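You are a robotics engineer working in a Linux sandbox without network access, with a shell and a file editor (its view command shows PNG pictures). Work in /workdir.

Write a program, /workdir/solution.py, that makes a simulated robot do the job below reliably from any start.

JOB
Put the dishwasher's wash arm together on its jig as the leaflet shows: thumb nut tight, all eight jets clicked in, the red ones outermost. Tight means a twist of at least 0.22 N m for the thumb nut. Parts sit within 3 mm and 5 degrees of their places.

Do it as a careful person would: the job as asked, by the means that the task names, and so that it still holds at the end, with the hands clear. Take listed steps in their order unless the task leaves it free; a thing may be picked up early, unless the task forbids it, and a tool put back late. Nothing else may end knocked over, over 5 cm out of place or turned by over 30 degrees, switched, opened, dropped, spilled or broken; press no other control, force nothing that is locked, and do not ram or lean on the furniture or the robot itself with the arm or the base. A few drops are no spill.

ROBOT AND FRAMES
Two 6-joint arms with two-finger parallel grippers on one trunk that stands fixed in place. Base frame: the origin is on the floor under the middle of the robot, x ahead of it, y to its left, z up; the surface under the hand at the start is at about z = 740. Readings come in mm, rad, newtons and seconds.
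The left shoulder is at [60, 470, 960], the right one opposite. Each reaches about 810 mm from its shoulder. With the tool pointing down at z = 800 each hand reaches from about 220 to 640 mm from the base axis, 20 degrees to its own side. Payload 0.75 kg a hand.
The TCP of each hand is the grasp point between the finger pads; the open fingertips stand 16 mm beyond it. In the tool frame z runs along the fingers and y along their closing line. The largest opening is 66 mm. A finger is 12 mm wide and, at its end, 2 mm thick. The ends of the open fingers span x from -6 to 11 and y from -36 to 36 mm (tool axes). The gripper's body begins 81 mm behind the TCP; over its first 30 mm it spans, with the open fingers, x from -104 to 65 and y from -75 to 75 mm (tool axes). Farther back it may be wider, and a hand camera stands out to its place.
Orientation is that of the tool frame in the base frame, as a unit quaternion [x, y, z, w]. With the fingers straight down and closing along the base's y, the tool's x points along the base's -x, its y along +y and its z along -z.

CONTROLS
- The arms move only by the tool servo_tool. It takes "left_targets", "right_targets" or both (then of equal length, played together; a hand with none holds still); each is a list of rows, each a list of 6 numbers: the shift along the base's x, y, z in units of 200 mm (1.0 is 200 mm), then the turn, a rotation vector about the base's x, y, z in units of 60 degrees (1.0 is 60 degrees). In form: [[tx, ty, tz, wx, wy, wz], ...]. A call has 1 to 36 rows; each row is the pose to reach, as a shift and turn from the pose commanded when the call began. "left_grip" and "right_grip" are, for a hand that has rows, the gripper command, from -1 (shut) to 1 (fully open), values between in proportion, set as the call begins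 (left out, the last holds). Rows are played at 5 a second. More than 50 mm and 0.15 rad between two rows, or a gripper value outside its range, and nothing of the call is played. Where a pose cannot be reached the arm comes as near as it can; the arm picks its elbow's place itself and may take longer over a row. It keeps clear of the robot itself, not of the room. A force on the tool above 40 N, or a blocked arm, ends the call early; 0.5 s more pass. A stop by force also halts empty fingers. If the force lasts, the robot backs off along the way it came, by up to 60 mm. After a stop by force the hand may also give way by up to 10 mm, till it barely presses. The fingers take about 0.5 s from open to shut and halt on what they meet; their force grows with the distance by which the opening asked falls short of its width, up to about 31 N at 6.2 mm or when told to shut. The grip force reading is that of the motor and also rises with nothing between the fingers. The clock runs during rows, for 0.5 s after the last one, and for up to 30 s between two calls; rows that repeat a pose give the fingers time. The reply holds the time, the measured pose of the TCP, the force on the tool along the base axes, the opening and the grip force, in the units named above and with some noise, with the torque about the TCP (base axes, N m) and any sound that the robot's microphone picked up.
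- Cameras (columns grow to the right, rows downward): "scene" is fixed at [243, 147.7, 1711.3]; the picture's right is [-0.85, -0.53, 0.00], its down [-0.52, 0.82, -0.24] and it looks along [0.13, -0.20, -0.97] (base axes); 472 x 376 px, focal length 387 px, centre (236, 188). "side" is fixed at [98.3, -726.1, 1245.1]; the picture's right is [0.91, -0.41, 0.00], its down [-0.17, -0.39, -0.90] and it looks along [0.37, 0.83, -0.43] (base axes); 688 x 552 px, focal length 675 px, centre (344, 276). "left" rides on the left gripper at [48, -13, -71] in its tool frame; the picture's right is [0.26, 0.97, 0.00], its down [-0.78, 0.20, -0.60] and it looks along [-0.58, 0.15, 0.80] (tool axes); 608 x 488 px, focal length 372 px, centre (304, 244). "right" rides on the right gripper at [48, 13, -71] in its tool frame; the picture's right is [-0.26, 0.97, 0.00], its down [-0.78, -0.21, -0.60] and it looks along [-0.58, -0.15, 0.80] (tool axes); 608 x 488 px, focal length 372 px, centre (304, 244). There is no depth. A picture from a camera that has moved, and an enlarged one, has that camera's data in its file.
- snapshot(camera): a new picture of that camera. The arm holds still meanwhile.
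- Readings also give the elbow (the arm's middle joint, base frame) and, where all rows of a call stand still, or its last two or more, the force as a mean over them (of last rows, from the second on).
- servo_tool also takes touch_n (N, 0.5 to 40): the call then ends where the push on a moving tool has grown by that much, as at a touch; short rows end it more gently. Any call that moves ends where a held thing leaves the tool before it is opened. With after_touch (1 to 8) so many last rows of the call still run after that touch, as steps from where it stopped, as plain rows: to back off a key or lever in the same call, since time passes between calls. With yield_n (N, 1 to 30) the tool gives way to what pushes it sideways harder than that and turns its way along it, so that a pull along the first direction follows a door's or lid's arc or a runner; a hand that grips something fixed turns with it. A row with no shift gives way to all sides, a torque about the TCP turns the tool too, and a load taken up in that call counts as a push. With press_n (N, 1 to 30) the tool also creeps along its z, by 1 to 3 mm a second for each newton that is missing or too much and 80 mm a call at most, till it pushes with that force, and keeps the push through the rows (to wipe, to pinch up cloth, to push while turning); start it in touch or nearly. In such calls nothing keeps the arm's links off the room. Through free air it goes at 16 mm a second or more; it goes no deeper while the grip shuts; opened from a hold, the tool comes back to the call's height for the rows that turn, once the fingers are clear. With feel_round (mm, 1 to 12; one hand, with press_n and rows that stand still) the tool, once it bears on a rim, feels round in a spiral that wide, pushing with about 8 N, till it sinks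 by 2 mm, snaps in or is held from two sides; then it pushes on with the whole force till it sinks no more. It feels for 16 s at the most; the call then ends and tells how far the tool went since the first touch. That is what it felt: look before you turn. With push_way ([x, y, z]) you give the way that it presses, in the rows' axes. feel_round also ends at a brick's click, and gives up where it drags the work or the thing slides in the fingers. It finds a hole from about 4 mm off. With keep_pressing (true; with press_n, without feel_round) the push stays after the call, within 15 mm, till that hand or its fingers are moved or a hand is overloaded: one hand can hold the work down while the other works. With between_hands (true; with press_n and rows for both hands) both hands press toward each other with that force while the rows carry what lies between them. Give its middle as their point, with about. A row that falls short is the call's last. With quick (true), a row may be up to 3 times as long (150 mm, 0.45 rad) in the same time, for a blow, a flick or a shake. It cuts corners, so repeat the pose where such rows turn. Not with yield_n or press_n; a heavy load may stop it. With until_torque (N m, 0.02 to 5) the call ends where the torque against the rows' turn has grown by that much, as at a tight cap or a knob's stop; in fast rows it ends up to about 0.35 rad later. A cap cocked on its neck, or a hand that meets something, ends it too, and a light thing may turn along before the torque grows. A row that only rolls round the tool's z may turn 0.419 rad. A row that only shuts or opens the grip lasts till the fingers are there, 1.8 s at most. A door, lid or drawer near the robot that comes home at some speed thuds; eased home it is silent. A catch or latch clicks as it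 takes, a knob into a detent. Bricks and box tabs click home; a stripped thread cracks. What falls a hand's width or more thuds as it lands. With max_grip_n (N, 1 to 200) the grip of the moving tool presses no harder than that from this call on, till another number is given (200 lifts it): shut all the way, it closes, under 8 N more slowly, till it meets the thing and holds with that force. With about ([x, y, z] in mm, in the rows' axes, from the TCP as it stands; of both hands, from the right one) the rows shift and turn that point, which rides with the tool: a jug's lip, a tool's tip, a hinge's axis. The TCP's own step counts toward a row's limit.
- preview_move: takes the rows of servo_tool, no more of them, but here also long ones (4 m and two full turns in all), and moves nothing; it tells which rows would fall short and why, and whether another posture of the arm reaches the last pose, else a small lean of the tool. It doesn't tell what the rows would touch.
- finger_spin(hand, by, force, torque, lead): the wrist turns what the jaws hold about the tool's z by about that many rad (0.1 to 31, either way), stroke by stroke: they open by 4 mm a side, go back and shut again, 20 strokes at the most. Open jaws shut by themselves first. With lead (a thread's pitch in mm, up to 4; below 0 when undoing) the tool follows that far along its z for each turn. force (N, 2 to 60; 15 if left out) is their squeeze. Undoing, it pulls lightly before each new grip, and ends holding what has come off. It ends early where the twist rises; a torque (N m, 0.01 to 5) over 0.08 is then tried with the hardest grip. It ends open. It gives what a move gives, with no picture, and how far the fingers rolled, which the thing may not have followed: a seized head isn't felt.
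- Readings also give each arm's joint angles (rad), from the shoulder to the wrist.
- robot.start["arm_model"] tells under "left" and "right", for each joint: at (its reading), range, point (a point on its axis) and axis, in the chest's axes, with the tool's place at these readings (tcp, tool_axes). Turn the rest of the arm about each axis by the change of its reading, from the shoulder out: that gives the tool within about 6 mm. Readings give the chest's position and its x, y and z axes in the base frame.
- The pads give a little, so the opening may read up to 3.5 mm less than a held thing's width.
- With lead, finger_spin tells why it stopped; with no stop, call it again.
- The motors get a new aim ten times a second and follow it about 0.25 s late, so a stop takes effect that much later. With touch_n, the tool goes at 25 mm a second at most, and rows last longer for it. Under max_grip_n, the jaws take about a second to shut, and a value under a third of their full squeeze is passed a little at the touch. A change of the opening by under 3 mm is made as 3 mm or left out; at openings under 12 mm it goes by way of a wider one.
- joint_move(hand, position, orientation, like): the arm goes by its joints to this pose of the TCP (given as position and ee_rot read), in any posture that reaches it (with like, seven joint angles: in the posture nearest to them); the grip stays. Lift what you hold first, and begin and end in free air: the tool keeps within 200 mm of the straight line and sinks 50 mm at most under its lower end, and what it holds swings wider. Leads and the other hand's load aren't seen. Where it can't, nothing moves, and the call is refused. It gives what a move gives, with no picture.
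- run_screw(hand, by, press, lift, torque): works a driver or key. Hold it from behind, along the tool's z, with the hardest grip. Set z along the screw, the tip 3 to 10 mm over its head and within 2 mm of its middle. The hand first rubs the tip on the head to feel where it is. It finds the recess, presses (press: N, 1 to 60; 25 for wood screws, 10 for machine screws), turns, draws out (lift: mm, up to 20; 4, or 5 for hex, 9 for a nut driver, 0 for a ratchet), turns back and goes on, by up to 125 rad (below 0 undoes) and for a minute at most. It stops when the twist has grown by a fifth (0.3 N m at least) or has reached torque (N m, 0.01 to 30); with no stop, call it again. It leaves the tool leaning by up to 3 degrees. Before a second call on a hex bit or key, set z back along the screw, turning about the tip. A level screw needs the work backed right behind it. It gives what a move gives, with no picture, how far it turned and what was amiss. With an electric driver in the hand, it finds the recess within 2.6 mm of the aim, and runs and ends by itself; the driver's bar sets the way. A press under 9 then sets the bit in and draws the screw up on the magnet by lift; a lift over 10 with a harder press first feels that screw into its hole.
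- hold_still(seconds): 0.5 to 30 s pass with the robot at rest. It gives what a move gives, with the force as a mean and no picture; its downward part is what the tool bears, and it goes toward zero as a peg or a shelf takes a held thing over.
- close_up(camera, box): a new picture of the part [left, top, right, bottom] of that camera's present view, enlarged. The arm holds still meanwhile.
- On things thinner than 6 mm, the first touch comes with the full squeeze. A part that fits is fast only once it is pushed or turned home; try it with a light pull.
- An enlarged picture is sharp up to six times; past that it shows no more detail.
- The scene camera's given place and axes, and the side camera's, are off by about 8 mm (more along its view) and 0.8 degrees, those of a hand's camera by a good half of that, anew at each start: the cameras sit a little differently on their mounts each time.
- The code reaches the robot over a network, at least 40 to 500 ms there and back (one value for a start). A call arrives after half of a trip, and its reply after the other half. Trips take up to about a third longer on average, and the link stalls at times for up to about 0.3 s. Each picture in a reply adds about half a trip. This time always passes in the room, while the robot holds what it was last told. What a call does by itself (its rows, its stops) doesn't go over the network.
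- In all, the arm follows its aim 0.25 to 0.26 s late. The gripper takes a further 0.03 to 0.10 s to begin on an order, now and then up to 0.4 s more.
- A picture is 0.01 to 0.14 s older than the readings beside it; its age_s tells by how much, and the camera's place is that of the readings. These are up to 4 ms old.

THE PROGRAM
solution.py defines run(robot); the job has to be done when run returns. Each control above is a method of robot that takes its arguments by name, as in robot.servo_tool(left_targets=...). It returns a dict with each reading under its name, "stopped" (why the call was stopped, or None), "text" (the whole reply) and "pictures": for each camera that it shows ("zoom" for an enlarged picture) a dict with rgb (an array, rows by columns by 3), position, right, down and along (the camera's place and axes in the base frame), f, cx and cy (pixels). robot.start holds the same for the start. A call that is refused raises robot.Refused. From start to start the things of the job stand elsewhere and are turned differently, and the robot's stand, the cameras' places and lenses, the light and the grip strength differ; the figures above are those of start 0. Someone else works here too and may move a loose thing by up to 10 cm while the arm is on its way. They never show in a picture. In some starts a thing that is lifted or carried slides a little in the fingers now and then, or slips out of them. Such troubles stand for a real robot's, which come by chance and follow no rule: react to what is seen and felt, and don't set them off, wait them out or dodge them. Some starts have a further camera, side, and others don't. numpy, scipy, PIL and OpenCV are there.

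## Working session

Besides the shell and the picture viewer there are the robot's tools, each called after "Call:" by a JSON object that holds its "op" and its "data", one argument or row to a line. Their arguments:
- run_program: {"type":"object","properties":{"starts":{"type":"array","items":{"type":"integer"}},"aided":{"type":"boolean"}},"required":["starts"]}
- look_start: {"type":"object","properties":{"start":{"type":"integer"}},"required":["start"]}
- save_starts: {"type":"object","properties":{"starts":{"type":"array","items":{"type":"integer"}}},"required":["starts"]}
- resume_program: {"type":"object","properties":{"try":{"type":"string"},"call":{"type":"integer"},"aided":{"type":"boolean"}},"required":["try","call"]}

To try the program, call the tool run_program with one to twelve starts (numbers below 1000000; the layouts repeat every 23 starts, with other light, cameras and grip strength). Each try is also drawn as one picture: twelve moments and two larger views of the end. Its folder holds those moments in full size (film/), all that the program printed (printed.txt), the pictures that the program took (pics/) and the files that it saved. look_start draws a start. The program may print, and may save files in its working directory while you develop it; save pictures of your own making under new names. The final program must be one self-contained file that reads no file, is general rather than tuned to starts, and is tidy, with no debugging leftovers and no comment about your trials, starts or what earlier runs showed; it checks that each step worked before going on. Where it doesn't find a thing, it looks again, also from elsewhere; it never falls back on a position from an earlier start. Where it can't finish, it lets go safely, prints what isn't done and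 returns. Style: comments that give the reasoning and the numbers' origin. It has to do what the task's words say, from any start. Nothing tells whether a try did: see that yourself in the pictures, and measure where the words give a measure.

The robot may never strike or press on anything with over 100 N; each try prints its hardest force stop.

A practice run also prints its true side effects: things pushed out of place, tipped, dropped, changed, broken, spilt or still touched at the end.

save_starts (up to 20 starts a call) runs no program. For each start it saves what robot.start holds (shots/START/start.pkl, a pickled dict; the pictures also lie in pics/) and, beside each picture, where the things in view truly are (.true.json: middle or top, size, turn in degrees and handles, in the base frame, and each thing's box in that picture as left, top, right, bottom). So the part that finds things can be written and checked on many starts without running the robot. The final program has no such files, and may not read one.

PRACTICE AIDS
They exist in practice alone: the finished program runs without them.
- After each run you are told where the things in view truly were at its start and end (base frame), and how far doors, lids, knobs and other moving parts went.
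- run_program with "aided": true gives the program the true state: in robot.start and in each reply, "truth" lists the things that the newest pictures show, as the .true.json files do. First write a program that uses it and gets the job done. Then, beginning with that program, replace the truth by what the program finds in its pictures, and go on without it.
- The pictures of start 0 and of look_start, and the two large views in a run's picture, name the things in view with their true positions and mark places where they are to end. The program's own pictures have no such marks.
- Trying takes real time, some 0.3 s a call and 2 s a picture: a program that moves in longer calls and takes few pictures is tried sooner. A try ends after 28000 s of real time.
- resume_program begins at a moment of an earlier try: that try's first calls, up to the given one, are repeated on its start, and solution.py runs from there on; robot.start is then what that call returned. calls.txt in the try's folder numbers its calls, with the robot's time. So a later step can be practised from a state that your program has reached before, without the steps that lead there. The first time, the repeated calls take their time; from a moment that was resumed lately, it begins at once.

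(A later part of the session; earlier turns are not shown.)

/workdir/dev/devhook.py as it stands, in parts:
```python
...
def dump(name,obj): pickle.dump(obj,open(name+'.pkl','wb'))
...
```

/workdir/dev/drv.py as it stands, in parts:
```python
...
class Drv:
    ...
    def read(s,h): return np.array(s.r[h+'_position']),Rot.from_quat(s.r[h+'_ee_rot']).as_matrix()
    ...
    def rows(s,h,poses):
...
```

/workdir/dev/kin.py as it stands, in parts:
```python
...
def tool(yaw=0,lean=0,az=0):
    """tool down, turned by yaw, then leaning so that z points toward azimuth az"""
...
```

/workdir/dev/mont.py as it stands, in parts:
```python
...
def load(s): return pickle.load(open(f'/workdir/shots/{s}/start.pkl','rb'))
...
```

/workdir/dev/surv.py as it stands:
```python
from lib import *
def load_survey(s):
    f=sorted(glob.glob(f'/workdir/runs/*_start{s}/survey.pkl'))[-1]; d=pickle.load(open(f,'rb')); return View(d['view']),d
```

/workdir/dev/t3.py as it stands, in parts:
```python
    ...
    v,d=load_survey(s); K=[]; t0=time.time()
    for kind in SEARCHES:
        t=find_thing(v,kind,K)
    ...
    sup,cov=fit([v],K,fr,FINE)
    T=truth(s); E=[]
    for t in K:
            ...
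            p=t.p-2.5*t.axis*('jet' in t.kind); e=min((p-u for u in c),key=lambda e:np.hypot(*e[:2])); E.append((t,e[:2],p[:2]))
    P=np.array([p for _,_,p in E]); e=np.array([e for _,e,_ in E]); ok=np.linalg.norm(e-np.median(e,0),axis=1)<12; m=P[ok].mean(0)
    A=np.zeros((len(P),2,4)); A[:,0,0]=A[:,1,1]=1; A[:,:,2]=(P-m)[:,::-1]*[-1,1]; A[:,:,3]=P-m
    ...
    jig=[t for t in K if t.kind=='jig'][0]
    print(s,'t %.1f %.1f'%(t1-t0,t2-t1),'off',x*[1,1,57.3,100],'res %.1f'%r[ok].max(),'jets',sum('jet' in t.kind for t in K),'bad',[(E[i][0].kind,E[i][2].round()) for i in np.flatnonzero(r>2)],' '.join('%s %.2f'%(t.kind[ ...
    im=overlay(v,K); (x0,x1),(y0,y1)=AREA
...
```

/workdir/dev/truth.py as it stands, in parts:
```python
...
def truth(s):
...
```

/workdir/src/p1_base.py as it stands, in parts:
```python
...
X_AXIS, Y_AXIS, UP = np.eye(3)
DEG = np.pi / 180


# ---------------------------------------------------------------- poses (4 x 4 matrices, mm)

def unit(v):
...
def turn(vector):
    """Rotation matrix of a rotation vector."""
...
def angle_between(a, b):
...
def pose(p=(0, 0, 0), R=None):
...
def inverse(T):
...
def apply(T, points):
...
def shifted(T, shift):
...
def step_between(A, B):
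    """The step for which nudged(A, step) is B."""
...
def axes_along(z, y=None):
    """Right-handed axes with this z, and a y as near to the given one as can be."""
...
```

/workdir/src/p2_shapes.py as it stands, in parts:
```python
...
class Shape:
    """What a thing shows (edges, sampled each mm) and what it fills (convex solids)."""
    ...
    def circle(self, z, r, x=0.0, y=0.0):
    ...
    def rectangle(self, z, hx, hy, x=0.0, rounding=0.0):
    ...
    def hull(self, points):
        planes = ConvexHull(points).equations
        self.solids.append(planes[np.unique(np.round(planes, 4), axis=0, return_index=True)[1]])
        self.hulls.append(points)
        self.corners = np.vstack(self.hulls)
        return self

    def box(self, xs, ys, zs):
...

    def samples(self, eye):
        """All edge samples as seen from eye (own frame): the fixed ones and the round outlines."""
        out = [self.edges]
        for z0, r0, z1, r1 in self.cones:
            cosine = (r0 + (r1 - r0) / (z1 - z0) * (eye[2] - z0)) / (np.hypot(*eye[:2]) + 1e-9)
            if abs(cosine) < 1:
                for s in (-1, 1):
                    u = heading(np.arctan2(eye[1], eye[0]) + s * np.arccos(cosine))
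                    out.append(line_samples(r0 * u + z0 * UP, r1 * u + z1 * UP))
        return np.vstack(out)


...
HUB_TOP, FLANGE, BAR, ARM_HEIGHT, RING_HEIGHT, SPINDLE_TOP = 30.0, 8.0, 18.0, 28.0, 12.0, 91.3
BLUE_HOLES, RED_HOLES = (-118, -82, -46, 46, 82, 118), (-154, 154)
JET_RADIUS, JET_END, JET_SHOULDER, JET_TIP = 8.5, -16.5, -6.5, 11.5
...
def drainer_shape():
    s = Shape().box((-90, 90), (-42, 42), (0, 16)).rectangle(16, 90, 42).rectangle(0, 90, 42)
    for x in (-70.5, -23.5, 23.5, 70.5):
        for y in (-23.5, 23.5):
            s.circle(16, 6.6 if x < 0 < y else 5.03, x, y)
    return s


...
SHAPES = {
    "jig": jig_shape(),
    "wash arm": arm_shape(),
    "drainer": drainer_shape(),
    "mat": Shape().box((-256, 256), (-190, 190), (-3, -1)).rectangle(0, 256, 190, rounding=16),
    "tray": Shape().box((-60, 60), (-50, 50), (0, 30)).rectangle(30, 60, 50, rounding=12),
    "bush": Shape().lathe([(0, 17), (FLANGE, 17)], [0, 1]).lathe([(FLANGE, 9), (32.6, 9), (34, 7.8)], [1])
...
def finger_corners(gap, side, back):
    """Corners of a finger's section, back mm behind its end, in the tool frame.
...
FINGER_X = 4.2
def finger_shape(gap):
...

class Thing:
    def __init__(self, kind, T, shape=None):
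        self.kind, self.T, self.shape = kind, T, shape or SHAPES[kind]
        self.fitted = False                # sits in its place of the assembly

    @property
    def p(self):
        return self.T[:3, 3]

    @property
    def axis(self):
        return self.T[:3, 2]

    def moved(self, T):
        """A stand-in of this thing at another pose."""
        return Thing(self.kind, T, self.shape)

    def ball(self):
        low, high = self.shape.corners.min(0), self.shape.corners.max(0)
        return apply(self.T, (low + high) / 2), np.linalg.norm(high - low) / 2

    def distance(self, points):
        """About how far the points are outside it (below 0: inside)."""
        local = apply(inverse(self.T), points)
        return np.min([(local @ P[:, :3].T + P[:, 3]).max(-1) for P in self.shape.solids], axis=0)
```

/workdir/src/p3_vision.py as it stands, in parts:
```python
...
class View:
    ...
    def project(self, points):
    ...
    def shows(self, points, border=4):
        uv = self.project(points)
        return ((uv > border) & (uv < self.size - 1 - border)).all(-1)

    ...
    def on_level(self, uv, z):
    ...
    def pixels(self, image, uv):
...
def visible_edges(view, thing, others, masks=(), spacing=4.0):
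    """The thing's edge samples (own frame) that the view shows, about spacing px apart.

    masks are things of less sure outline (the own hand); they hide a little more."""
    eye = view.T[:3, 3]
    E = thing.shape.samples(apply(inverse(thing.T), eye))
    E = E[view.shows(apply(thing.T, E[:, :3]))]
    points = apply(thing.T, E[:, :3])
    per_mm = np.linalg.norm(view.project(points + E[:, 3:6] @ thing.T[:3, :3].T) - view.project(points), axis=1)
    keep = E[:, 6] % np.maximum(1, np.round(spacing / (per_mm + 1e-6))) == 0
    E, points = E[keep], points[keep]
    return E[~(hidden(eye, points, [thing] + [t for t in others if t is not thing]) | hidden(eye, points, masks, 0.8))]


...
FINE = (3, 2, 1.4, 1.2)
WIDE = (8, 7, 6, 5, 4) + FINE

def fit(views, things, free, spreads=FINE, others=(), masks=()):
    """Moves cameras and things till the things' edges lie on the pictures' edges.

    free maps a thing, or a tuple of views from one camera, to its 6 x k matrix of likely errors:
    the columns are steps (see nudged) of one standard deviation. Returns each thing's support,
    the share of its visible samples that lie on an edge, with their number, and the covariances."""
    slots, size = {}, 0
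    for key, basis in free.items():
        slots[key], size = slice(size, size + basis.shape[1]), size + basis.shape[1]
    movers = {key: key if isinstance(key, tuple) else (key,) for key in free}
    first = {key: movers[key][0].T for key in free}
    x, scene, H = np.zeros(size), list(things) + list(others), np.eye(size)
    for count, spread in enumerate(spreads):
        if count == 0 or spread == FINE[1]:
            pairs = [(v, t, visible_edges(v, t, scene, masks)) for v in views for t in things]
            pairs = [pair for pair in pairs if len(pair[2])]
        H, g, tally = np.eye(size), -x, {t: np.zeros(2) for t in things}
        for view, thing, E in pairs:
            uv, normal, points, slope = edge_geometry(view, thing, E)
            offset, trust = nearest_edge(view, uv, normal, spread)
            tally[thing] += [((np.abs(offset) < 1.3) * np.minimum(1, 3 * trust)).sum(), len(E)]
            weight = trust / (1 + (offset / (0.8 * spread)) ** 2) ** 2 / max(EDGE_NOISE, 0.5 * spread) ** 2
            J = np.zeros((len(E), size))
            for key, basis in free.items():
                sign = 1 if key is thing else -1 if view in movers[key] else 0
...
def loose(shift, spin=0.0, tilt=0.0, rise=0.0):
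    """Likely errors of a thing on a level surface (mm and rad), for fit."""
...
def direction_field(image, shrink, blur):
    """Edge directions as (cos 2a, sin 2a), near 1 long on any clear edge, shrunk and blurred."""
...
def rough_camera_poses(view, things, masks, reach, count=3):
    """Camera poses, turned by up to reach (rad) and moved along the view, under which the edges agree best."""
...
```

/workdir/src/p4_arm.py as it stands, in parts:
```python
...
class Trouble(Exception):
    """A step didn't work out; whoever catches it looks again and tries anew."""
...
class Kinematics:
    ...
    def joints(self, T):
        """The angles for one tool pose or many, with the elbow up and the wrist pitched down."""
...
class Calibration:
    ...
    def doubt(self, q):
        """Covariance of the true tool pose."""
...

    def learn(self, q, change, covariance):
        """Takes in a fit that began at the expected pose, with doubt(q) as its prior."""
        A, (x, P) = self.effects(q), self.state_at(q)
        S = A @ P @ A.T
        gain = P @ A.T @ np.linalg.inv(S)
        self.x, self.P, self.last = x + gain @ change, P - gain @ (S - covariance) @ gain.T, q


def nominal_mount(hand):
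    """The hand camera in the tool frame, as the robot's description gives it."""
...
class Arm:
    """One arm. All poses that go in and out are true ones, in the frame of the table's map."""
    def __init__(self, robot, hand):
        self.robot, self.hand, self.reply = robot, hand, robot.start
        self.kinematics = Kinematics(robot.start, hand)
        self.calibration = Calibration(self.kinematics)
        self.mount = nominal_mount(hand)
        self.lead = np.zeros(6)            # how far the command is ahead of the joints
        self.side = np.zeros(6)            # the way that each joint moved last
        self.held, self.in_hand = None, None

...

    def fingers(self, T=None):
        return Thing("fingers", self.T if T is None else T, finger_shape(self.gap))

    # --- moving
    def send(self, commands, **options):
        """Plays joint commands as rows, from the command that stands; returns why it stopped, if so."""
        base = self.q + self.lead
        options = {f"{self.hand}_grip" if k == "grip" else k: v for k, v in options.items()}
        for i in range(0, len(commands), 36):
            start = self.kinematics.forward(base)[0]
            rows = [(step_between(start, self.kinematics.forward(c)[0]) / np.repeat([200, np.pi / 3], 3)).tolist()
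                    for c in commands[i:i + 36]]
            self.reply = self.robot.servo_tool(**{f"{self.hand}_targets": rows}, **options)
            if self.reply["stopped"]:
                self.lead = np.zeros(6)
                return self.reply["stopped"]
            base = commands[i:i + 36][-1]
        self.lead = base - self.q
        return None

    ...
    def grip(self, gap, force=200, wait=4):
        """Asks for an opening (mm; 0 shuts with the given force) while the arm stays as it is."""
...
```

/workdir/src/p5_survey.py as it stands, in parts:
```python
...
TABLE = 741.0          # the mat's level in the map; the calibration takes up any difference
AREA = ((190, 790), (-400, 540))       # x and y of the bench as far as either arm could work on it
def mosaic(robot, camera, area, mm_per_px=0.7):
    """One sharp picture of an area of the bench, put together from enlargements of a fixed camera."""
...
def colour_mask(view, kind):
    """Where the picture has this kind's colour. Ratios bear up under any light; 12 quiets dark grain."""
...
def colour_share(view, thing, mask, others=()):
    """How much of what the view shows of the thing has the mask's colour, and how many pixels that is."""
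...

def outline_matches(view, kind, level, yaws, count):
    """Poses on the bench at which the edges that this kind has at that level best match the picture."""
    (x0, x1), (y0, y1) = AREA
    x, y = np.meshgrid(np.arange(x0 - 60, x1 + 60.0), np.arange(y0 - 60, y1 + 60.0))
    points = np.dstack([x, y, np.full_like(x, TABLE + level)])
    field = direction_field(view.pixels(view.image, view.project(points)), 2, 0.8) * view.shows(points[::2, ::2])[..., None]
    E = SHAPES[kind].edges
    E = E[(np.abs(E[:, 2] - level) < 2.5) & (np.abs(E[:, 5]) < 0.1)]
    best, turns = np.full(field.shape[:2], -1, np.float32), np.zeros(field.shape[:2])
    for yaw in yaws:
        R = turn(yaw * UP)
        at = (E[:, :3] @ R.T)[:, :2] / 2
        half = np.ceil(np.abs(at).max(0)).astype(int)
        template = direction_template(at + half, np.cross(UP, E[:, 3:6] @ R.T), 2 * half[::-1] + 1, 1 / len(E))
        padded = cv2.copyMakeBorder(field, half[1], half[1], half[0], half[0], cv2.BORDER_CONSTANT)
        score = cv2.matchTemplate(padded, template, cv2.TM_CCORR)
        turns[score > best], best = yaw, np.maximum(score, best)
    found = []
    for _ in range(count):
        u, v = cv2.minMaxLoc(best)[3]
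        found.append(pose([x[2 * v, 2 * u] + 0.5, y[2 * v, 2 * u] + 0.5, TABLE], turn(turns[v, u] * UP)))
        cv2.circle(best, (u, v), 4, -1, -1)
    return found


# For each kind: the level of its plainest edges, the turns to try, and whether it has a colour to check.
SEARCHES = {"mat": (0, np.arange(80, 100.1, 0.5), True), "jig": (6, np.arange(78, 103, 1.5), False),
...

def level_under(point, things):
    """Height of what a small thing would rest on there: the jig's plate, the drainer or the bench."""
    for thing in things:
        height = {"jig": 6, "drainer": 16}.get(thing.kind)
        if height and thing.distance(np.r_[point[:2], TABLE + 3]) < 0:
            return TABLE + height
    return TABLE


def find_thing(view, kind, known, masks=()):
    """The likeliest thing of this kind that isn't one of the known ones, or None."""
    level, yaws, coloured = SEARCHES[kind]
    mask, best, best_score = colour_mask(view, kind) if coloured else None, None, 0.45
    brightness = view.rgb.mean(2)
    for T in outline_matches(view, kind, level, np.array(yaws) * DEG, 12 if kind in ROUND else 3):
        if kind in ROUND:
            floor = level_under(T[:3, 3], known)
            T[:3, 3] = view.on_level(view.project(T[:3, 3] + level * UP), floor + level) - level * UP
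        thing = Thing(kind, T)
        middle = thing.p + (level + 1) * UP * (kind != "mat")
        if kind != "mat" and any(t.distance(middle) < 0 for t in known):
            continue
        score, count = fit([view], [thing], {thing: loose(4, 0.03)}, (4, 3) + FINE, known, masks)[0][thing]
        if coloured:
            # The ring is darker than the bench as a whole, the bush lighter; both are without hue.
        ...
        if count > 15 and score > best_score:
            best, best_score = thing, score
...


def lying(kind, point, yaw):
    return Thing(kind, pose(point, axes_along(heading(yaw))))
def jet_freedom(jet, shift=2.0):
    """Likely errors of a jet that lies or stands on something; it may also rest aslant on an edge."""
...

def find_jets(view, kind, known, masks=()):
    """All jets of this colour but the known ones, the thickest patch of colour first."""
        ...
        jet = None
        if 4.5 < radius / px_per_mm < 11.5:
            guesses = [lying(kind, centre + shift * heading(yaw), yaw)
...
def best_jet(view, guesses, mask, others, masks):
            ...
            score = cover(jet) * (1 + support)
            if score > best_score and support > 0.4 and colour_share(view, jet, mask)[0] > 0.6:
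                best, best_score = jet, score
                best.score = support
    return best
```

```bash
cd /workdir; python3 - <<'EOF'
s=open('/workdir/src/p2_shapes.py').read()
s=s.replace('''    for x in (-70.5, -23.5, 23.5, 70.5):
        for y in (-23.5, 23.5):
            s.circle(16, 6.6 if x < 0 < y else 5.03, x, y)
''','''    for x in (-70.5, -23.5, 23.5, 70.5):       # the holes that look the same either way round
        s.circle(16, 5.03, x, np.sign(x) * 23.5)
''')
s=s.replace('''Shape().box((-60, 60), (-50, 50), (0, 30)).rectangle(30, 60, 50, rounding=12)''','''Shape().box((-63, 63), (-53, 53), (0, 31))''')
s=s.replace('''    def samples(self, eye):''','''    def skin(self, spacing):
        """Points all over its surface."""
        points = []
        for corners in self.hulls:
            for a, b, c in corners[ConvexHull(corners).simplices]:
                n = int(2 * max(np.linalg.norm([a - b, b - c, c - a], axis=1)) / spacing) + 1
                i, j = np.triu_indices(n + 1)
                points.append(a + np.outer(i, b - a) / n + np.outer(n - j, c - a) / n)
        points = np.vstack(points)
        return np.vstack([self.corners, points[np.unique(np.round(points / spacing), axis=0, return_index=True)[1]]])

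    def samples(self, eye):''')
s=s.replace('''class Thing:''','''def hand_skins():
    """Points on one finger (shut, on the +y side) and on the rest of the hand, in the tool frame.

    The body's boxes were read off pictures of the hand: rail, wrist, the block at -x, the camera."""
    finger = Shape().hull(np.vstack([finger_corners(0, 1, back) for back in (0, 30)])).skin(2.5)
    root = Shape().hull(np.vstack([finger_corners(0, 1, back) for back in (30, 52)])).box((-22, 24), (4, 28), (-70, -36))
    body = (Shape().box((-24, 24), (-76, 76), (-102, -66)).box((-30, 26), (-32, 32), (-215, -102))
            .box((-108, -60), (-24, 24), (-140, -92)).box((-60, -30), (-20, 20), (-140, -108))
            .box((24, 66), (-24, 24), (-94, -66)))
    return np.vstack([finger, root.skin(7)]), body.skin(11)


FINGER_SKIN, BODY_SKIN = hand_skins()


class Thing:''')
open('/workdir/src/p2_shapes.py','w').write(s)

s=open('/workdir/src/p5_survey.py').read()
a=s.index('def outline_matches'); b=s.index('    E = SHAPES[kind].edges')
s=s[:a]+'''def level_grid(area, level):
    """Points a mm apart over an area at a height above the bench; x runs along the rows."""
    x, y = np.meshgrid(np.arange(*area[0], 1.0), np.arange(*area[1], 1.0))
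    return np.dstack([x, y, np.full_like(x, TABLE + level)])


def find_patch(view, kind, area, level):
    """The mat or the tray: the rectangle round the largest patch of its colour, or None."""
    points = level_grid(area, level)
    mask = view.pixels(colour_mask(view, kind).astype(np.uint8), view.project(points)) * view.shows(points)
    mask = cv2.morphologyEx(mask, cv2.MORPH_OPEN, np.ones((25, 25)))        # drops what is as small as a jet
    outlines = cv2.findContours(mask, cv2.RETR_EXTERNAL, cv2.CHAIN_APPROX_SIMPLE)[0]
    if not outlines:
        return None
    largest = max(outlines, key=cv2.contourArea)
    middle, (length, width), yaw = cv2.minAreaRect(np.vstack(outlines) if kind == "mat" else largest)
    return Thing(kind, pose(np.r_[points[0, 0, :2] + middle, TABLE], turn((yaw + 90 * (width > length)) * DEG * UP)))


def outline_matches(view, kind, area, level, yaws, count):
    """Poses on the bench at which the edges that this kind has at that level best match the picture."""
    points = level_grid(area, level)
    field = direction_field(view.pixels(view.image, view.project(points)), 2, 0.8)
    field *= view.shows(points[::2, ::2])[:field.shape[0], :field.shape[1], None]
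'''+s[b:]
s=s.replace('''        found.append(pose([x[2 * v, 2 * u] + 0.5, y[2 * v, 2 * u] + 0.5, TABLE], turn(turns[v, u] * UP)))''','''        found.append(pose(points[2 * v, 2 * u] + [0.5, 0.5, -level], turn(turns[v, u] * UP)))''')
a=s.index('# For each kind: the level'); b=s.index('def level_under')
s=s[:a]+'''# For each kind: the level of its plainest edges, and the turns (degrees) to try.
SEARCHES = {"jig": (6, np.arange(0, 180, 2)), "drainer": (16, np.arange(0, 180, 3)),
            "wash arm": (BAR, np.arange(0, 180, 1.5)), "thumb nut": (18, [0]), "bush": (FLANGE, [0]),
            "thrust ring": (RING_HEIGHT, [0])}
ROUND, JETS = ("bush", "thrust ring", "thumb nut"), {"blue jet": 6, "red jet": 2}


'''+s[b:]
a=s.index('def find_thing'); b=s.index('def lying')
s=s[:a]+'''def find_thing(view, kind, area, known, masks=()):
    """The likeliest thing of this kind that isn't one of the known ones, or None."""
    level, yaws = SEARCHES[kind]
    mask, brightness = colour_mask(view, kind), view.rgb.mean(2)
    # Ring and bush have no hue; the one is darker than the bench as a whole, the other lighter.
    mask &= {"thrust ring": brightness < np.median(brightness), "bush": brightness > np.median(brightness)}.get(kind, True)
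    best, best_score = None, 0.5
    for T in outline_matches(view, kind, area, level, np.array(yaws) * DEG, 12 if kind in ROUND else 3):
        if kind in ROUND:
            floor = level_under(T[:3, 3], known)
            T[:3, 3] = view.on_level(view.project(T[:3, 3] + level * UP), floor + level) - level * UP
        thing = Thing(kind, T)
        if any(t.distance(thing.p + (level + 1) * UP) < 0 for t in known):
            continue
        score, count = fit([view], [thing], {thing: loose(4, 0.03)}, (4, 3) + FINE, known, masks)[0][thing]
        if kind in ROUND:
            score *= min(1, colour_share(view, thing, mask, masks)[0] / 0.6)
        if count > 15 and score > best_score:
            best, best_score = thing, score
    return best


'''+s[b:]
s=s.replace('def find_jets(view, kind, known, masks=()):','def find_jets(view, kind, area, known, masks=()):')
s=s.replace("        if 4.5 < radius / px_per_mm < 11.5:","        if 4.5 < radius / px_per_mm < 11.5 and all(low < c < high for c, (low, high) in zip(centre, area)):")
s=s.replace('''support > 0.4 and colour_share(view, jet, mask)[0] > 0.6:
                best, best_score = jet, score
                best.score = support
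''','''support > 0.5 and colour_share(view, jet, mask)[0] > 0.6:
                best, best_score = jet, score
''')
open('/workdir/src/p5_survey.py','w').write(s)
EOF
cat > src/p6_bench.py <<'EOF'
# ---------------------------------------------------------------- the map of the bench

class Bench:
    """Where everything is. The first survey sets the frame; the arms are calibrated against it."""

    def __init__(self, robot):
        self.robot, self.things, self.scene_camera, self.area = robot, [], None, AREA

    def all(self, *kinds, fitted=None):
        return [t for t in self.things if t.kind in kinds and fitted in (None, t.fitted)]

    def one(self, kind):
        if not self.all(kind):
            raise Trouble(f"the {kind} isn't in sight")
        return self.all(kind)[0]

    def freedom(self, thing, shift):
        """Likely errors of a thing's place in the map, for fit; None for what can't have moved."""
        if thing.kind == "jig":
            return None
        if thing.kind in JETS:
            return jet_freedom(thing, shift)
        if thing.kind in ROUND:
            return loose(shift, 0, 0.02, 0.4)
        return loose(shift, shift / 150, 0.002, 0.3)

    def survey(self, view=None):
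        """Finds all loose things anew with the scene camera. The arms have to be out of its way."""
        view = view or mosaic(self.robot, "scene", self.area)
        first = self.scene_camera is None
        if first:
            mat = find_patch(view, "mat", AREA, 0)
            if not mat:
                raise Trouble("the mat isn't in sight")
            fit([view], [mat], {mat: loose(3, 0.01)}, (4, 3) + FINE)
            # Parts lie on the mat or close by; beyond it stand the leaflet and the next station.
            corners = apply(mat.T, mat.shape.corners)
            self.area = np.column_stack([corners.min(0)[:2] - [40, 40], corners.max(0)[:2] + [45, 190]])
            self.things = [mat]
        else:
            view.T = self.scene_camera
        before = self.things
        self.things = [t for t in before if t.fitted or t.kind in ("mat", "jig")]
        self.things += filter(None, [find_patch(view, "tray", self.area + [[-60, 0], [0, 120]], 20)])
        self.search(view, before)
        if first:
            # The known sizes and the level bench correct the camera's height and tilt, and so the map's scale.
            free = {t: jet_freedom(t, 20) if t.kind in JETS else loose(20, 0.03) for t in self.things}
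            fit([view], self.things, {**free, (view,): np.diag([8, 8, 15, 0.014, 0.014, 0.014])})
            self.scene_camera = view.T

    def search(self, view, before=(), masks=()):
        """Adds to the map what it lacks and the view shows; before are places worth trying first."""
        for kind in SEARCHES:
            for old in [t for t in before if t.kind == kind and not self.all(kind)]:
                if fit([view], [old], {old: self.freedom(old, 1)}, FINE, self.things, masks)[0][old][0] > 0.7:
                    self.things.append(old)
            if not self.all(kind):
                self.things += filter(None, [find_thing(view, kind, self.area, self.things, masks)])
        for kind, count in JETS.items():
            self.things += find_jets(view, kind, self.area, self.things, masks)[:count - len(self.all(kind))]

    def look(self, arm, focus=None):
        """Takes a picture with the hand's camera, learns from it where the hand truly is, and, with a
        thing in focus, where that thing is. Returns the view and each thing's support in it."""
        view, q, expected = arm.view(), arm.q, arm.T
        masks = arm.masks()
        things = [t for t in self.things if t is not arm.held]
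        poses = {t: t.T for t in things}
        for attempt in range(3):
            basis = np.linalg.cholesky(arm.calibration.doubt(q))
            basis[:3] += np.cross(basis[3:].T, view.T[:3, 3] - expected[:3, 3]).T
            nominal = view.T = expected @ arm.mount
            # How far, as an angle at the camera, the bench may be from where it is expected in the picture.
            unsure = np.linalg.norm(basis[3:]) + np.linalg.norm(basis[:3]) / (nominal[2, 3] - TABLE + 50)
            starts = [nominal] if unsure < 0.03 else rough_camera_poses(view, things, masks, min(2 * unsure, 0.2))
            results = []
            for view.T in starts:
                free = {t: self.freedom(t, 2.0 if t is focus else 0.2 if t.fitted else 0.7) for t in things}
                free = {(view,): basis, **{t: b for t, b in free.items() if b is not None}}
                support, doubts = fit([view], things, free, FINE if unsure < 0.008 else WIDE[2:], masks=masks)
                share, count = np.array(list(support.values())).T
                results.append(((share * count).sum() / (count.sum() + 20), view.T, doubts[view, ], support,
                                {t: t.T for t in things}))
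                for t in things:
                    t.T = poses[t]
            score, view.T, doubt, support, seen = max(results, key=lambda r: r[0], default=(0, nominal, 0, 0, 0))
            log('look', arm.hand, 'unsure %.3f score %.2f' % (unsure, score), step_between(expected, view.T @ inverse(arm.mount)) * [1, 1, 1, 57, 57, 57])
            if score > 0.5:
                break
            arm.calibration.loosen(0.15 * (attempt + 1))
        else:
            raise Trouble(f"the {arm.hand} hand's picture doesn't match the map")
        actual = view.T @ inverse(arm.mount)
        shift = np.eye(6)
        shift[:3, 3:] = np.cross(np.eye(3), actual[:3, 3] - view.T[:3, 3]).T
        arm.calibration.learn(q, step_between(expected, actual), shift @ doubt @ shift.T)
        if focus:
            focus.T = seen[focus]
        return view, support

    # --- room for the hand

    def clearance(self, T, gap, held=None, skip=(), reach=0.0):
        """Least distance (mm) between the hand at T and everything else, the hand's body counted 6 mm
        larger. held are further points in the tool frame; reach is an x up to which there is room."""
        finger = FINGER_SKIN + [0, gap / 2, 0]
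        parts = [finger, finger * [1, -1, 1], BODY_SKIN] + ([] if held is None else [held])
        points = apply(T, np.vstack(parts))
        extra = np.repeat([0, 0, 6, 0][:len(parts)], [len(p) for p in parts])
        height = points[:, 2] - TABLE
        (_, far), (_, left) = self.area
        # The leaflet leans back from the mat's far edge; the next station's parts are 170 mm high.
        room = np.minimum.reduce([height, max(far - 45, reach) + 0.27 * height - points[:, 0],
                                  np.maximum(left - 20 - points[:, 1], height - 180)])
        least = (room - extra).min()
        low = height < 140
        points, extra = points[low], extra[low]
        for thing in self.things:
            centre, radius = thing.ball()
            near = np.abs(points - centre).max(1) < radius + 25
            if near.any() and thing not in skip and thing.kind != "mat":
                least = min(least, (thing.distance(points[near]) - extra[near]).min())
        return least


EOF
python3 - <<'EOF'
s=open('/workdir/src/p4_arm.py').read()
s=s.replace('''    def learn(self, q''','''    def loosen(self, share):
        """Takes back some of the trust in what was learnt."""
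        self.P = self.P + np.diag((share * self.SPREAD) ** 2)

    def learn(self, q''')
s=s.replace('''    def fingers(self, T=None):
        return Thing("fingers", self.T if T is None else T, finger_shape(self.gap))
''','''    def masks(self):
        """What hides the bench from the hand's camera."""
        fingers = Thing("fingers", self.T, finger_shape(self.gap))
        return [fingers] + ([self.held.moved(self.T @ self.in_hand)] if self.held else [])
''')
s=s.replace("range(0, len(commands), 36)","range(0, len(commands), 20)").replace("i + 36","i + 20")
open('/workdir/src/p4_arm.py','w').write(s)
s=open('/workdir/src/p1_base.py').read()
s=s.replace('''DEG = np.pi / 180
''','''DEG = np.pi / 180


def log(*a): pass
''')
open('/workdir/src/p1_base.py','w').write(s)
s=open('/workdir/dev/t3.py').read()
a=s.index("    for kind in SEARCHES"); b=s.index("    T=truth(s)")
s=s[:a]+'''    B=Bench(None); B.survey(v); t1=time.time(); K=B.things; sup=fit([v],K,{},(1.2,))[0]
    pickle.dump(([(t.kind,t.T) for t in K],B.area),open(f'/workdir/dev/map{s}.pkl','wb')); t2=t1
'''+s[b:]
open('/workdir/dev/t3.py','w').write(s)
EOF
cd dev; python3 t3.py 0 1 2 3 4 5 6 7 8 9 10 11 | sed 's/ \(blue\|red \) / /g'; cat fing2.py | head -40
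```

```text
0 t 4.0 0.0 off [ -2.49 -21.63  -0.76   0.16] res 2.6 jets 8 bad [('tray', array([389., 277.]))] mat 0.98 tray 0.00 jig 0.91 drai 1.00 wash 0.98 thum 0.95 bush 0.95 thru 0.78 0.86 0.85 0.85 0.90 0.87 0.84 0.87 0.83 mat [-0.83 15.28  0.  ]
1 t 3.7 0.0 off [12.34 -7.24  0.14  0.21] res 0.7 jets 8 bad [('tray', array([404., 482.]))] mat 1.00 tray 0.00 jig 0.88 drai 0.81 wash 0.97 thum 0.95 bush 0.87 thru 0.83 0.85 0.84 0.85 0.83 0.90 0.94 0.86 0.88 mat [-0.98 15.14  0.  ]
2 t 4.0 0.0 off [ 1.08 -9.14 -0.31  0.38] res 2.7 jets 8 bad [('tray', array([390., 343.]))] mat 1.00 tray 0.00 jig 0.88 drai 1.00 wash 0.99 thum 0.95 bush 0.74 thru 0.88 0.85 0.90 0.84 0.85 0.78 0.83 0.86 0.90 mat [-0.44 15.31  0.  ]
3 t 4.0 0.0 off [ 6.61 14.94 -1.1   0.11] res 0.7 jets 8 bad [] mat 0.80 tray 0.00 jig 0.92 drai 0.94 wash 0.95 thum 0.93 bush 0.81 thru 0.98 0.80 0.87 0.88 0.85 0.77 0.80 0.83 0.86 mat [ 0.71 14.71  0.  ]
4 t 3.9 0.0 off [ -0.66 -14.15   0.42   0.36] res 4.4 jets 8 bad [('tray', array([327., 286.]))] mat 0.95 tray 0.00 jig 0.88 drai 0.86 wash 0.89 thum 0.73 bush 0.79 thru 0.97 0.87 0.83 0.85 0.78 0.83 0.85 0.84 0.80 mat [-0.32 14.56  0.  ]
5 t 4.4 0.0 off [ 11.85 -13.07  -0.58  -0.52] res 7.3 jets 8 bad [('tray', array([454., 479.])), ('thumb nut', array([385., -72.])), ('blue jet', array([512., 294.]))] mat 0.96 tray 0.00 jig 0.94 drai 0.96 wash 0.98 thum 0.93 bush 0.84 thru 0.89 0.85 0.86 0.85 0.86 0.88 0.76 0.88 0.89 mat [ 0.34 15.49  0.  ]
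6 t 3.9 0.0 off [-4.04 19.25  0.3   0.86] res 7.1 jets 8 bad [('tray', array([432., 479.])), ('wash arm', array([619., 146.])), ('blue jet', array([477., 236.])), ('blue jet', array([694., 205.]))] mat 1.00 tray 0.00 jig 0.92 drai 0.66 wash 0.96 thum 0.97 bush 0.77 thru 0.93 0.84 0.77 0.87 0.83 0.90 0.88 0.85 0.82 mat [ 0.56 15.35  0.  ]
7 t 3.9 0.0 off [-8.68 -5.06 -0.33  0.21] res 3.0 jets 8 bad [('tray', array([431., 444.]))] mat 0.97 tray 0.00 jig 0.92 drai 0.80 wash 0.96 thum 0.83 bush 0.86 thru 0.77 0.82 0.81 0.83 0.78 0.74 0.84 0.86 0.84 mat [-0.07 15.42  0.  ]
8 t 3.9 0.0 off [ 7.52 10.25  0.15  0.66] res 10.4 jets 8 bad [('tray', array([451., 366.])), ('wash arm', array([637., -24.])), ('blue jet', array([469., 190.])), ('blue jet', array([316., 270.])), ('red jet', array([546., 234.]))] mat 1.00 tray 0.00 jig 0.90 drai 1.00 wash 0.99 thum 0.97 bush 0.83 thru 0.94 0.78 0.86 0.89 0.82 0.87 0.92 0.87 0.83 mat [-0.08 15.31  0.  ]
9 t 4.1 0.0 off [-2.73 16.69  0.41  0.44] res 5.7 jets 8 bad [('tray', array([384., 372.])), ('blue jet', array([356., 276.]))] mat 0.79 tray 0.00 jig 0.92 drai 0.99 wash 0.99 thum 0.97 bush 0.85 thru 0.88 0.81 0.85 0.89 0.86 0.81 0.83 0.81 0.76 mat [ 0.43 15.12  0.  ]
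10 t 4.1 0.0 off [ 5.68 -4.82  0.24  0.28] res 6.5 jets 8 bad [('tray', array([396., 397.])), ('blue jet', array([580., 203.]))] mat 1.00 tray 0.00 jig 0.86 drai 1.00 wash 0.93 thum 0.98 bush 0.91 thru 0.94 0.81 0.85 0.90 0.83 0.84 0.88 0.88 0.85 mat [-0.66 15.18  0.  ]
11 t 4.1 0.0 off [ 6.74 -9.93 -0.25  0.18] res 3.8 jets 8 bad [('tray', array([396., 289.]))] mat 0.99 tray 0.00 jig 0.87 drai 0.92 wash 0.99 thum 0.98 bush 0.89 thru 0.84 0.81 0.82 0.84 0.79 0.74 0.87 0.84 0.85 mat [ 0.07 15.49  0.  ]
from fing1 import *
lp=[(0,-1,3,0,316),(0,-1,0,154,487),(0,1,3,607,166),(0,1,0,588,487),(3,-1,3,40,335),(3,-1,0,248,487),(3,1,3,560,224),(3,1,0,464,487),(0,-1,2,0,350),(0,1,2,607,232),(3,1,2,424,266),
 (6,-1,3,0,187),(6,-1,0,25,487),(6,1,0,470,487),(6,1,3,607,310),(9,-1,3,82,242),(9,-1,2,220,281),(9,1,0,372,487),(9,1,3,580,340)]
nm2=nm+['ka','kb','ki','kib','kob']
def f2(x):
    q=dict(par); q.update(zip(nm2,x)); r=[]
    for v,sg,k,u,w in pts:
        cam,fn=views[v]; C,R,_=fn(q); r+=list(cam.proj(verts(q,cam.g,sg)[k],C,R)-[u,w])
    for v,sg,k,u,w in lp:
        cam,fn=views[v]; C,R,_=fn(q); a,b=cam.proj(verts(q,cam.g,sg)[[k,k+4]],C,R); t=unit(b-a); d=[u,w]-a; r.append((t[0]*d[1]-t[1]*d[0])/2)
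    return np.r_[r,[(a-par[k])/free[k] for a,k in zip(x,nm2)]]
s=least_squares(f2,[par[k] for k in nm2]); print(dict(zip(nm2,np.round(s.x,3).tolist())),np.round(s.fun,1)); par.update(zip(nm2,s.x)); par['ko']=par['kob']
for h in('left','right'):
    for i in range(3,6): par[f'{h}{i}']*=.5
fr=dict(free); 
sd=fit(par,fr,views,sigs=(5,4,3,2,1.5,1.2))
print({k:(round(float(par[k]),3),round(float(sd[k]),3)) for k in fr})
pickle.dump(par,open('fing.pkl','wb'))
mont([draw(*views[i],par) for i in(0,3,6,9)],'/workdir/dev/m.png',2)
```

```bash
cd /workdir; python3 - <<'EOF'
import re
s=open('/workdir/src/p3_vision.py').read()
s=s.replace('def fit(views, things, free, spreads=FINE, others=(), masks=()):','def fit(sights, free, spreads=FINE, others=(), masks=()):')
s=s.replace('''    free maps a thing, or a tuple of views from one camera, to its 6 x k matrix of likely errors:
    the columns are steps (see nudged) of one standard deviation. Returns each thing's support,
    the share of its visible samples that lie on an edge, with their number, and the covariances."""''','''    sights maps each view to the things in it; others and masks only hide. free maps a thing, or a
    tuple of views from one camera, to its 6 x k matrix of likely errors: the columns are steps (see
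    nudged) of one standard deviation. Returns each thing's support (the share of its visible samples
    that lie on an edge, and their number) and the covariances."""''')
s=s.replace("x, scene, H = np.zeros(size), list(things) + list(others), np.eye(size)","x, H = np.zeros(size), np.eye(size)")
s=s.replace("pairs = [(v, t, visible_edges(v, t, scene, masks)) for v in views for t in things]","pairs = [(v, t, visible_edges(v, t, [*things, *others], masks)) for v, things in sights.items() for t in things]")
s=s.replace("{t: np.zeros(2) for t in things}","{t: np.zeros(2) for things in sights.values() for t in things}")
s=s.replace("    E = E[view.shows(apply(thing.T, E[:, :3]))]\n","    E = E[view.shows(apply(thing.T, E[:, :3]))]\n    if not len(E):\n        return E\n")
s=s.replace('''        uv = self.project(points)
        return ((uv > border) & (uv < self.size - 1 - border)).all(-1)''','''        uv = self.project(points)
        return ((uv > border) & (uv < self.size - 1 - border)).all(-1) & ((points - self.T[:3, 3]) @ self.T[:3, 2] > 10)''')
open('/workdir/src/p3_vision.py','w').write(s)
for f in ('src/p5_survey.py','src/p6_bench.py','dev/t3.py'):
    s=open('/workdir/'+f).read()
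    s=re.sub(r'fit\(\[(view|v)\], ?(\[\w+\]|[\w.]+),',r'fit({\1: \2},',s)
    s=s.replace('''    mask = cv2.morphologyEx(mask, cv2.MORPH_OPEN, np.ones((25, 25)))''','''    mask = cv2.morphologyEx(mask, cv2.MORPH_CLOSE, np.ones((5, 5)))
    mask = cv2.morphologyEx(mask, cv2.MORPH_OPEN, np.ones((25, 25)))''')
    s=s.replace("ok=np.linalg.norm(e-np.median(e,0),axis=1)<12;","ok=np.array([t.kind!='tray' for t,_,_ in E]);").replace("E[i][2].round()","r[i].round()")
    open('/workdir/'+f,'w').write(s)
s=open('/workdir/src/p4_arm.py').read()
s=s.rstrip()+'''

    def find_mount(self):
        """Finds where the camera sits on the hand, from the fingers' outlines at several openings."""
        sights = {}
        for gap in (8, 22, 36, 50):
            self.grip(gap)
            view = self.view()
            sights[view] = [Thing("fingers", pose(), finger_shape(self.gap))]
        views, results = tuple(sights), []
        # The cameras are said to be off by some mm and half a degree: start from several places.
        for shift in [np.zeros(3), *(3 * s * self.mount[:3, k] for s in (-1, 1) for k in (0, 1))]:
            for view in views:
                view.T = shifted(self.mount, shift)
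            support = fit(sights, {views: np.diag([3, 3, 3, 0.008, 0.008, 0.008])}, WIDE)[0]
            results.append((np.mean([share for share, _ in support.values()]), views[0].T))
        log('mount', self.hand, [round(r[0], 2) for r in results], step_between(self.mount, max(results, key=lambda r: r[0])[1]) * [1, 1, 1, 57, 57, 57])
        score, mount = max(results, key=lambda r: r[0])
        if score < 0.5:
            raise Trouble(f"the {self.hand} fingers aren't seen clearly")
        self.mount, self.mount_known = mount, True


'''
s=s.replace("        self.mount = nominal_mount(hand)\n","        self.mount, self.mount_known = nominal_mount(hand), False\n")
open('/workdir/src/p4_arm.py','w').write(s)
EOF
cat > src/p7_plan.py <<'EOF'
# ---------------------------------------------------------------- choosing how to hold and where to go

class Hold:
    """A way to hold a thing: the tool's z and y and the point between the fingers, in the thing's frame.

    The fingers' inner faces converge, so they grip with their ends; these reach depth past the point."""

    def __init__(self, point, depth, z, y, width, cost, final=True):
        R = axes_along(z, y)
        self.in_hand = inverse(pose(point - R @ [FINGER_X, 0, 16 - depth], R))
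        self.width, self.cost = width, cost
        self.final = final                 # the thing can be fitted in this hold


def holds(kind):
    def slanted(lean):
        return np.array([np.sin(lean * DEG), 0, -np.cos(lean * DEG)])

    if kind in JETS:
        # A lying jet taken at 45 degrees from its tip's side stands upright once the hand leans 45 degrees
        # the other way. The other holds only serve to lay it out for that: round the head, or end to end.
        return ([Hold(2 * UP, 2.5, slanted(45), -Y_AXIS, 2 * JET_RADIUS, 0.0)]
                + [Hold(0 * UP, 3, slanted(lean), s * Y_AXIS, 2 * JET_RADIUS, abs(lean - 90) / 90, False)
                   for lean in range(45, 136, 15) for s in (-1, 1)]
                + [Hold(-2.5 * UP, 3, X_AXIS, s * UP, JET_TIP - JET_END, 1.0, False) for s in (-1, 1)])
    height, width = {"bush": (19, 18), "thrust ring": (7.5, 32), "thumb nut": (12.5, 34), "wash arm": (25, 31.6)}[kind]
    turns = [turn(a * DEG * UP) for a in (range(0, 180, 15) if kind == "wash arm" else [0])]
    return [Hold(height * UP, 3 - lean / 30, R @ slanted(lean), s * R @ Y_AXIS, width, (lean / 35) ** 2)
            for lean in range(0, 56, 5) for s in (-1, 1) for R in turns]


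def alike(kind):
    """The turns about its own z that leave a thing as it is."""
    return np.array([pose(R=turn(a * DEG * UP)) for a in range(0, 360, 180 if kind == "wash arm" else 15)])


class Stand:
    """Where a thing is taken or set down: its pose T, the tool's pose and the opening to come or go with."""

    def __init__(self, cost=np.inf, T=None, tool=None, gap=None):
        self.cost, self.T, self.tool, self.gap = cost, T, tool, gap


def back_off(tool):
    """The pose from which the hand's camera has a close view of what the fingers are about to meet."""
    return shifted(tool, 22 * UP - 20 * tool[:3, 2])


def best_stand(bench, arm, hold, thing, T, limit=8.0):
    """The best way for this arm to have the thing at pose T in this hold, if it costs under limit."""
    poses = T @ alike(thing.kind)
    tools = poses @ inverse(hold.in_hand)
    q = arm.kinematics.joints(tools)
    slack = arm.kinematics.slack(q)
    # Near a joint's end there is no room for corrections; a level closing line grips most evenly.
    costs = np.where(slack > 0.08, 0.25 / np.maximum(slack, 0.08) + 0.1 * q[:, 3] ** 2 + 6 * tools[:, 2, 1] ** 2, np.inf)
    best, reach = Stand(limit), T[0, 3] + 25
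    for i in np.argsort(costs):
        if costs[i] >= best.cost:
            break
        for side in (7, 4.5, 2.5):
            room = bench.clearance(tools[i], hold.width + 2 * side, [thing], reach=reach, standin=thing.moved(poses[i]))
            cost = costs[i] + 3 / max(room, 1e-3) ** 1.5
            if cost < best.cost and min(bench.clearance(way, hold.width + 2 * side, [thing], reach=reach) - 2
                                        for way in (shifted(tools[i], 12 * UP), back_off(tools[i]))) > min(room, 0) - 1:
                best = Stand(cost, poses[i], tools[i], hold.width + 2 * side)
            if room > side - 1.5 or room < -6:
                break
    return best if best.T is not None else Stand()


class Plan:
    def __init__(self, arm, thing, hold, pick, place):
        self.arm, self.thing, self.hold, self.pick, self.place = arm, thing, hold, pick, place
        self.cost = hold.cost + pick.cost + place.cost


def best_plan(bench, arms, things, places, final, limit):
    """The cheapest way to bring one of the things (all of a kind) to one of the poses, or None."""
    best = None
    for hold in sorted(holds(things[0].kind), key=lambda h: h.cost):
        for arm in arms if hold.final or not final else ():
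            room = (best.cost if best else limit) - hold.cost
            pick, thing = min(((best_stand(bench, arm, hold, t, t.T, room), t) for t in things), key=lambda p: p[0].cost)
            place = Stand(room - pick.cost)
            for T in places if pick.T is not None else ():
                place = min(place, best_stand(bench, arm, hold, thing, T, place.cost), key=lambda s: s.cost)
            if place.T is not None:
                best = Plan(arm, thing, hold, pick, place)
    return best


def free_spots(bench, thing):
    """Points on the mat with room round them, the roomiest and nearest to both shoulders first."""
    mat = bench.one("mat")
    points = apply(mat.T, [[x, y, 0] for x in range(-220, 221, 20) for y in range(-150, 151, 20)])
    room = np.min([t.distance(points + z * UP) for t in bench.things for z in (3, 45)
                   if t is not thing and t is not mat], axis=0)
    worth = np.minimum(room, 60) - 0.08 * np.hypot(points[:, 0] - 330, points[:, 1])
    spots = []
    for i in np.argsort(-worth):
        if room[i] > 28 and all(np.linalg.norm(points[i] - s) > 45 for s in spots):
            spots.append(points[i])
    return spots[:8]


def staging_plan(bench, arms, thing, goals):
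    """A way to lay the thing down where it can be taken well for one of the goals, or None."""
    options = []
    for spot in free_spots(bench, thing):
        if thing.kind in JETS:
            outward = [np.arctan2(*(spot - arm.kinematics.shoulder)[1::-1]) for arm in arms]
            poses = [lying(thing.kind, spot + JET_RADIUS * UP, yaw + np.pi + aside).T
                     for yaw in outward for aside in (-0.6, 0, 0.6)]
        else:
            poses = [pose(spot, thing.T[:3, :3] if thing.kind == "wash arm" else None)]
        now = thing.T
        for thing.T in poses:
            onward = best_plan(bench, arms, [thing], goals, True, GOOD)
            if onward:
                options.append((onward.cost, thing.T))
        thing.T = now
        if len(options) > 10:
            break
    places = [T for _, T in sorted(options, key=lambda o: o[0])[:8]]
    return best_plan(bench, arms, [thing], places, False, BEARABLE)


GOOD, BEARABLE = 4.5, 14.0             # costs of plans: one to take as it is, the worst to take at all


EOF
python3 - <<'EOF'
s=open('/workdir/src/p6_bench.py').read()
a=s.index('    def clearance')
s=s[:a]+'''    def clearance(self, T, gap, skip=(), held=None, reach=0.0, standin=None):
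        """Least distance (mm) between the hand at T and everything else; its body counts 6 mm larger.

        held are further points in the tool frame, standin a further thing; up to x = reach there is room."""
        finger = FINGER_SKIN + [0, gap / 2, 0]
        parts = [finger, finger * [1, -1, 1], BODY_SKIN] + ([] if held is None else [held])
        points = apply(T, np.vstack(parts))
        extra = np.repeat([0, 0, 6, 0][:len(parts)], [len(p) for p in parts])
        height = points[:, 2] - TABLE
        (_, far), (_, left) = self.area
        # A fingertip may brush the bench. The leaflet leans back from the mat's far edge by over 15 degrees;
        # the next station's parts are under 180 mm high.
        room = np.minimum.reduce([3 * height - 2 * extra, max(far - 45, reach) + 0.27 * height - points[:, 0],
                                  np.maximum(left - 20 - points[:, 1], height - 180)])
        least = (room - extra).min()
        low = height < 140
        points, extra = points[low], extra[low]
        for thing in [t for t in self.things if t not in skip and t.kind != "mat"] + ([standin] if standin else []):
            local = apply(inverse(thing.T), points)
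            near = ((local > thing.shape.low - 25) & (local < thing.shape.high + 25)).all(1)
            if near.any():
                least = min(least, (thing.distance(points[near]) - extra[near]).min())
        return least


'''
open('/workdir/src/p6_bench.py','w').write(s)
s=open('/workdir/src/p2_shapes.py').read()
s=s.replace('''        self.corners = np.vstack(self.hulls)
''','''        self.corners = np.vstack(self.hulls)
        self.low, self.high = self.corners.min(0), self.corners.max(0)
''').replace('''        low, high = self.shape.corners.min(0), self.shape.corners.max(0)
''','''        low, high = self.shape.low, self.shape.high
''')
open('/workdir/src/p2_shapes.py','w').write(s)
EOF
cat > dev/t4.py <<'EOF'
from surv import *
class R: pass
def desc(p):
    if not p: return 'NONE'
    f=lambda s:'%.1f l%d g%d'%(s.cost,angle_between(s.tool[:3,2],-UP)/DEG,s.gap-p.hold.width)
    return '%s[%.1f: %s > %s]'%(p.arm.hand[0],p.cost,f(p.pick),f(p.place))
for s in map(int,sys.argv[1:]):
    K,area=pickle.load(open(f'/workdir/dev/map{s}.pkl','rb')); B=Bench(None); B.area=area; B.things=[Thing(k,T) for k,T in K]
    r=R(); r.start=pickle.load(open(f'/workdir/shots/{s}/start.pkl','rb')); arms=[Arm(r,h) for h in('left','right')]
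    jig=B.one('jig'); print('==',s,jig.p[:2].round()); t0=time.time()
    for kind,z in(('bush',30),('wash arm',38),('thrust ring',66),('thumb nut',78)):
        t=B.one(kind); g=jig.T@pose([0,0,z]); p=best_plan(B,arms,[t],[g],True,BEARABLE)
        print('  ',kind[:5],desc(p), desc(staging_plan(B,arms,t,[g])) if not p or p.cost>GOOD else '',end='')
        t.T=g
    print(' t %.1f'%(time.time()-t0)); t0=time.time()
    for kind,hs in(('blue jet',BLUE_HOLES),('red jet',RED_HOLES)):
        gs=[jig.T@pose([x,0,62.5]) for x in hs]
        for t in B.all(kind):
            p=best_plan(B,arms,[t],gs,True,GOOD)
            print('  ','D'+desc(p) if p else 'S'+desc(staging_plan(B,arms,t,gs)),end='')
    print(' t %.1f'%(time.time()-t0))
EOF
cd dev; python3 t3.py 0 1 2 3 4 5 6 7 8 9 10 11 | cut -c1-90; python3 t4.py 0 2 8
```

```text
0 t 4.0 0.0 off [ -2.97 -21.49  -0.66   0.33] res 0.7 jets 8 bad [('tray', np.float64(4.0)
1 t 3.8 0.0 off [12.43 -7.47  0.09  0.21] res 0.7 jets 8 bad [('tray', np.float64(13.0))] 
2 t 4.1 0.0 off [ 0.8  -9.33 -0.2   0.27] res 0.8 jets 8 bad [('tray', np.float64(4.0))] m
3 t 4.0 0.0 off [ 7.06 15.76 -1.01  0.19] res 0.8 jets 8 bad [] mat 1.00 tray 0.00 jig 0.9
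4 t 3.7 0.0 off [ -0.12 -14.2    0.12   0.28] res 0.7 jets 8 bad [('tray', np.float64(7.0)
5 t 4.0 0.0 off [ 11.26 -12.54  -0.48   0.15] res 1.3 jets 8 bad [('tray', np.float64(11.0
6 t 3.9 0.0 off [-2.9  16.22  0.09 -1.  ] res 29.7 jets 8 bad [('tray', np.float64(17.0)),
7 t 3.7 0.0 off [-9.06 -4.99 -0.14  0.38] res 0.6 jets 8 bad [('tray', np.float64(5.0))] m
8 t 3.8 0.0 off [7.04 9.94 0.62 0.39] res 0.9 jets 8 bad [('tray', np.float64(14.0))] mat 
9 t 3.8 0.0 off [-2.97 16.27  0.6   0.14] res 0.8 jets 8 bad [('tray', np.float64(8.0))] m
10 t 3.9 0.0 off [ 5.29 -4.96  0.51  0.23] res 0.9 jets 8 bad [('tray', np.float64(9.0))] 
11 t 4.0 0.0 off [ 6.39 -9.8  -0.09  0.39] res 1.1 jets 8 bad [('tray', np.float64(6.0))] 
== 0 [467. -82.]
   bush r[1.4: 0.6 l10 g14 > 0.7 l10 g14]    wash  r[2.4: 1.3 l20 g14 > 0.8 l20 g14]    thrus r[1.3: 0.5 l10 g14 > 0.7 l10 g14]    thumb r[1.3: 0.5 l10 g14 > 0.7 l10 g14]  t 1.9
   Sl[3.4: 0.9 l1 g14 > 2.5 l15 g14]   Dl[4.1: 2.9 l40 g5 > 1.2 l45 g14]   Sr[1.2: 0.6 l3 g14 > 0.6 l0 g14]   Sr[1.4: 0.7 l14 g14 > 0.5 l15 g14]   Dr[2.5: 1.4 l44 g14 > 1.0 l45 g14]   SNONE   Sl[3.1: 1.8 l31 g5 > 0.9 l30 g14]   Sr[1.3: 0.7 l2 g14 > 0.6 l0 g14] t 15.8
== 2 [470. -20.]
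   bush l[2.0: 0.5 l20 g14 > 1.2 l20 g14]    wash  l[3.1: 1.4 l30 g14 > 1.0 l30 g14]    thrus r[1.6: 0.5 l15 g14 > 0.9 l15 g14]    thumb r[1.7: 0.6 l15 g14 > 0.9 l15 g14]  t 1.6
   Sl[3.1: 1.2 l38 g9 > 1.5 l30 g14]   Sl[2.9: 0.7 l15 g14 > 1.2 l30 g14]   Sr[1.2: 0.6 l1 g14 > 0.6 l0 g14]   Sr[2.3: 1.8 l15 g14 > 0.6 l0 g14]   Sr[3.0: 1.4 l0 g14 > 0.6 l0 g14]   SNONE   Sl[3.1: 1.2 l32 g14 > 1.5 l30 g14]   Sl[2.7: 0.6 l1 g14 > 1.1 l30 g14] t 16.8
== 8 [527.   1.]
   bush r[2.5: 0.6 l25 g14 > 1.3 l25 g14]    wash  NONE NONE   thrus r[2.4: 0.7 l25 g14 > 1.2 l25 g14]    thumb r[2.2: 0.6 l25 g14 > 1.1 l25 g14]  t 7.0
   Sr[1.4: 0.8 l5 g14 > 0.6 l0 g14]   Sr[1.6: 0.9 l14 g14 > 0.6 l15 g14]   Sl[3.6: 0.6 l15 g14 > 1.9 l30 g14]   Sr[1.8: 1.1 l10 g14 > 0.6 l15 g14]   Sr[1.2: 0.6 l1 g14 > 0.6 l0 g14]   SNONE   Sl[3.6: 0.7 l15 g14 > 1.9 l30 g14]   Dr[3.4: 2.2 l46 g5 > 1.1 l45 g14] t 9.9
```

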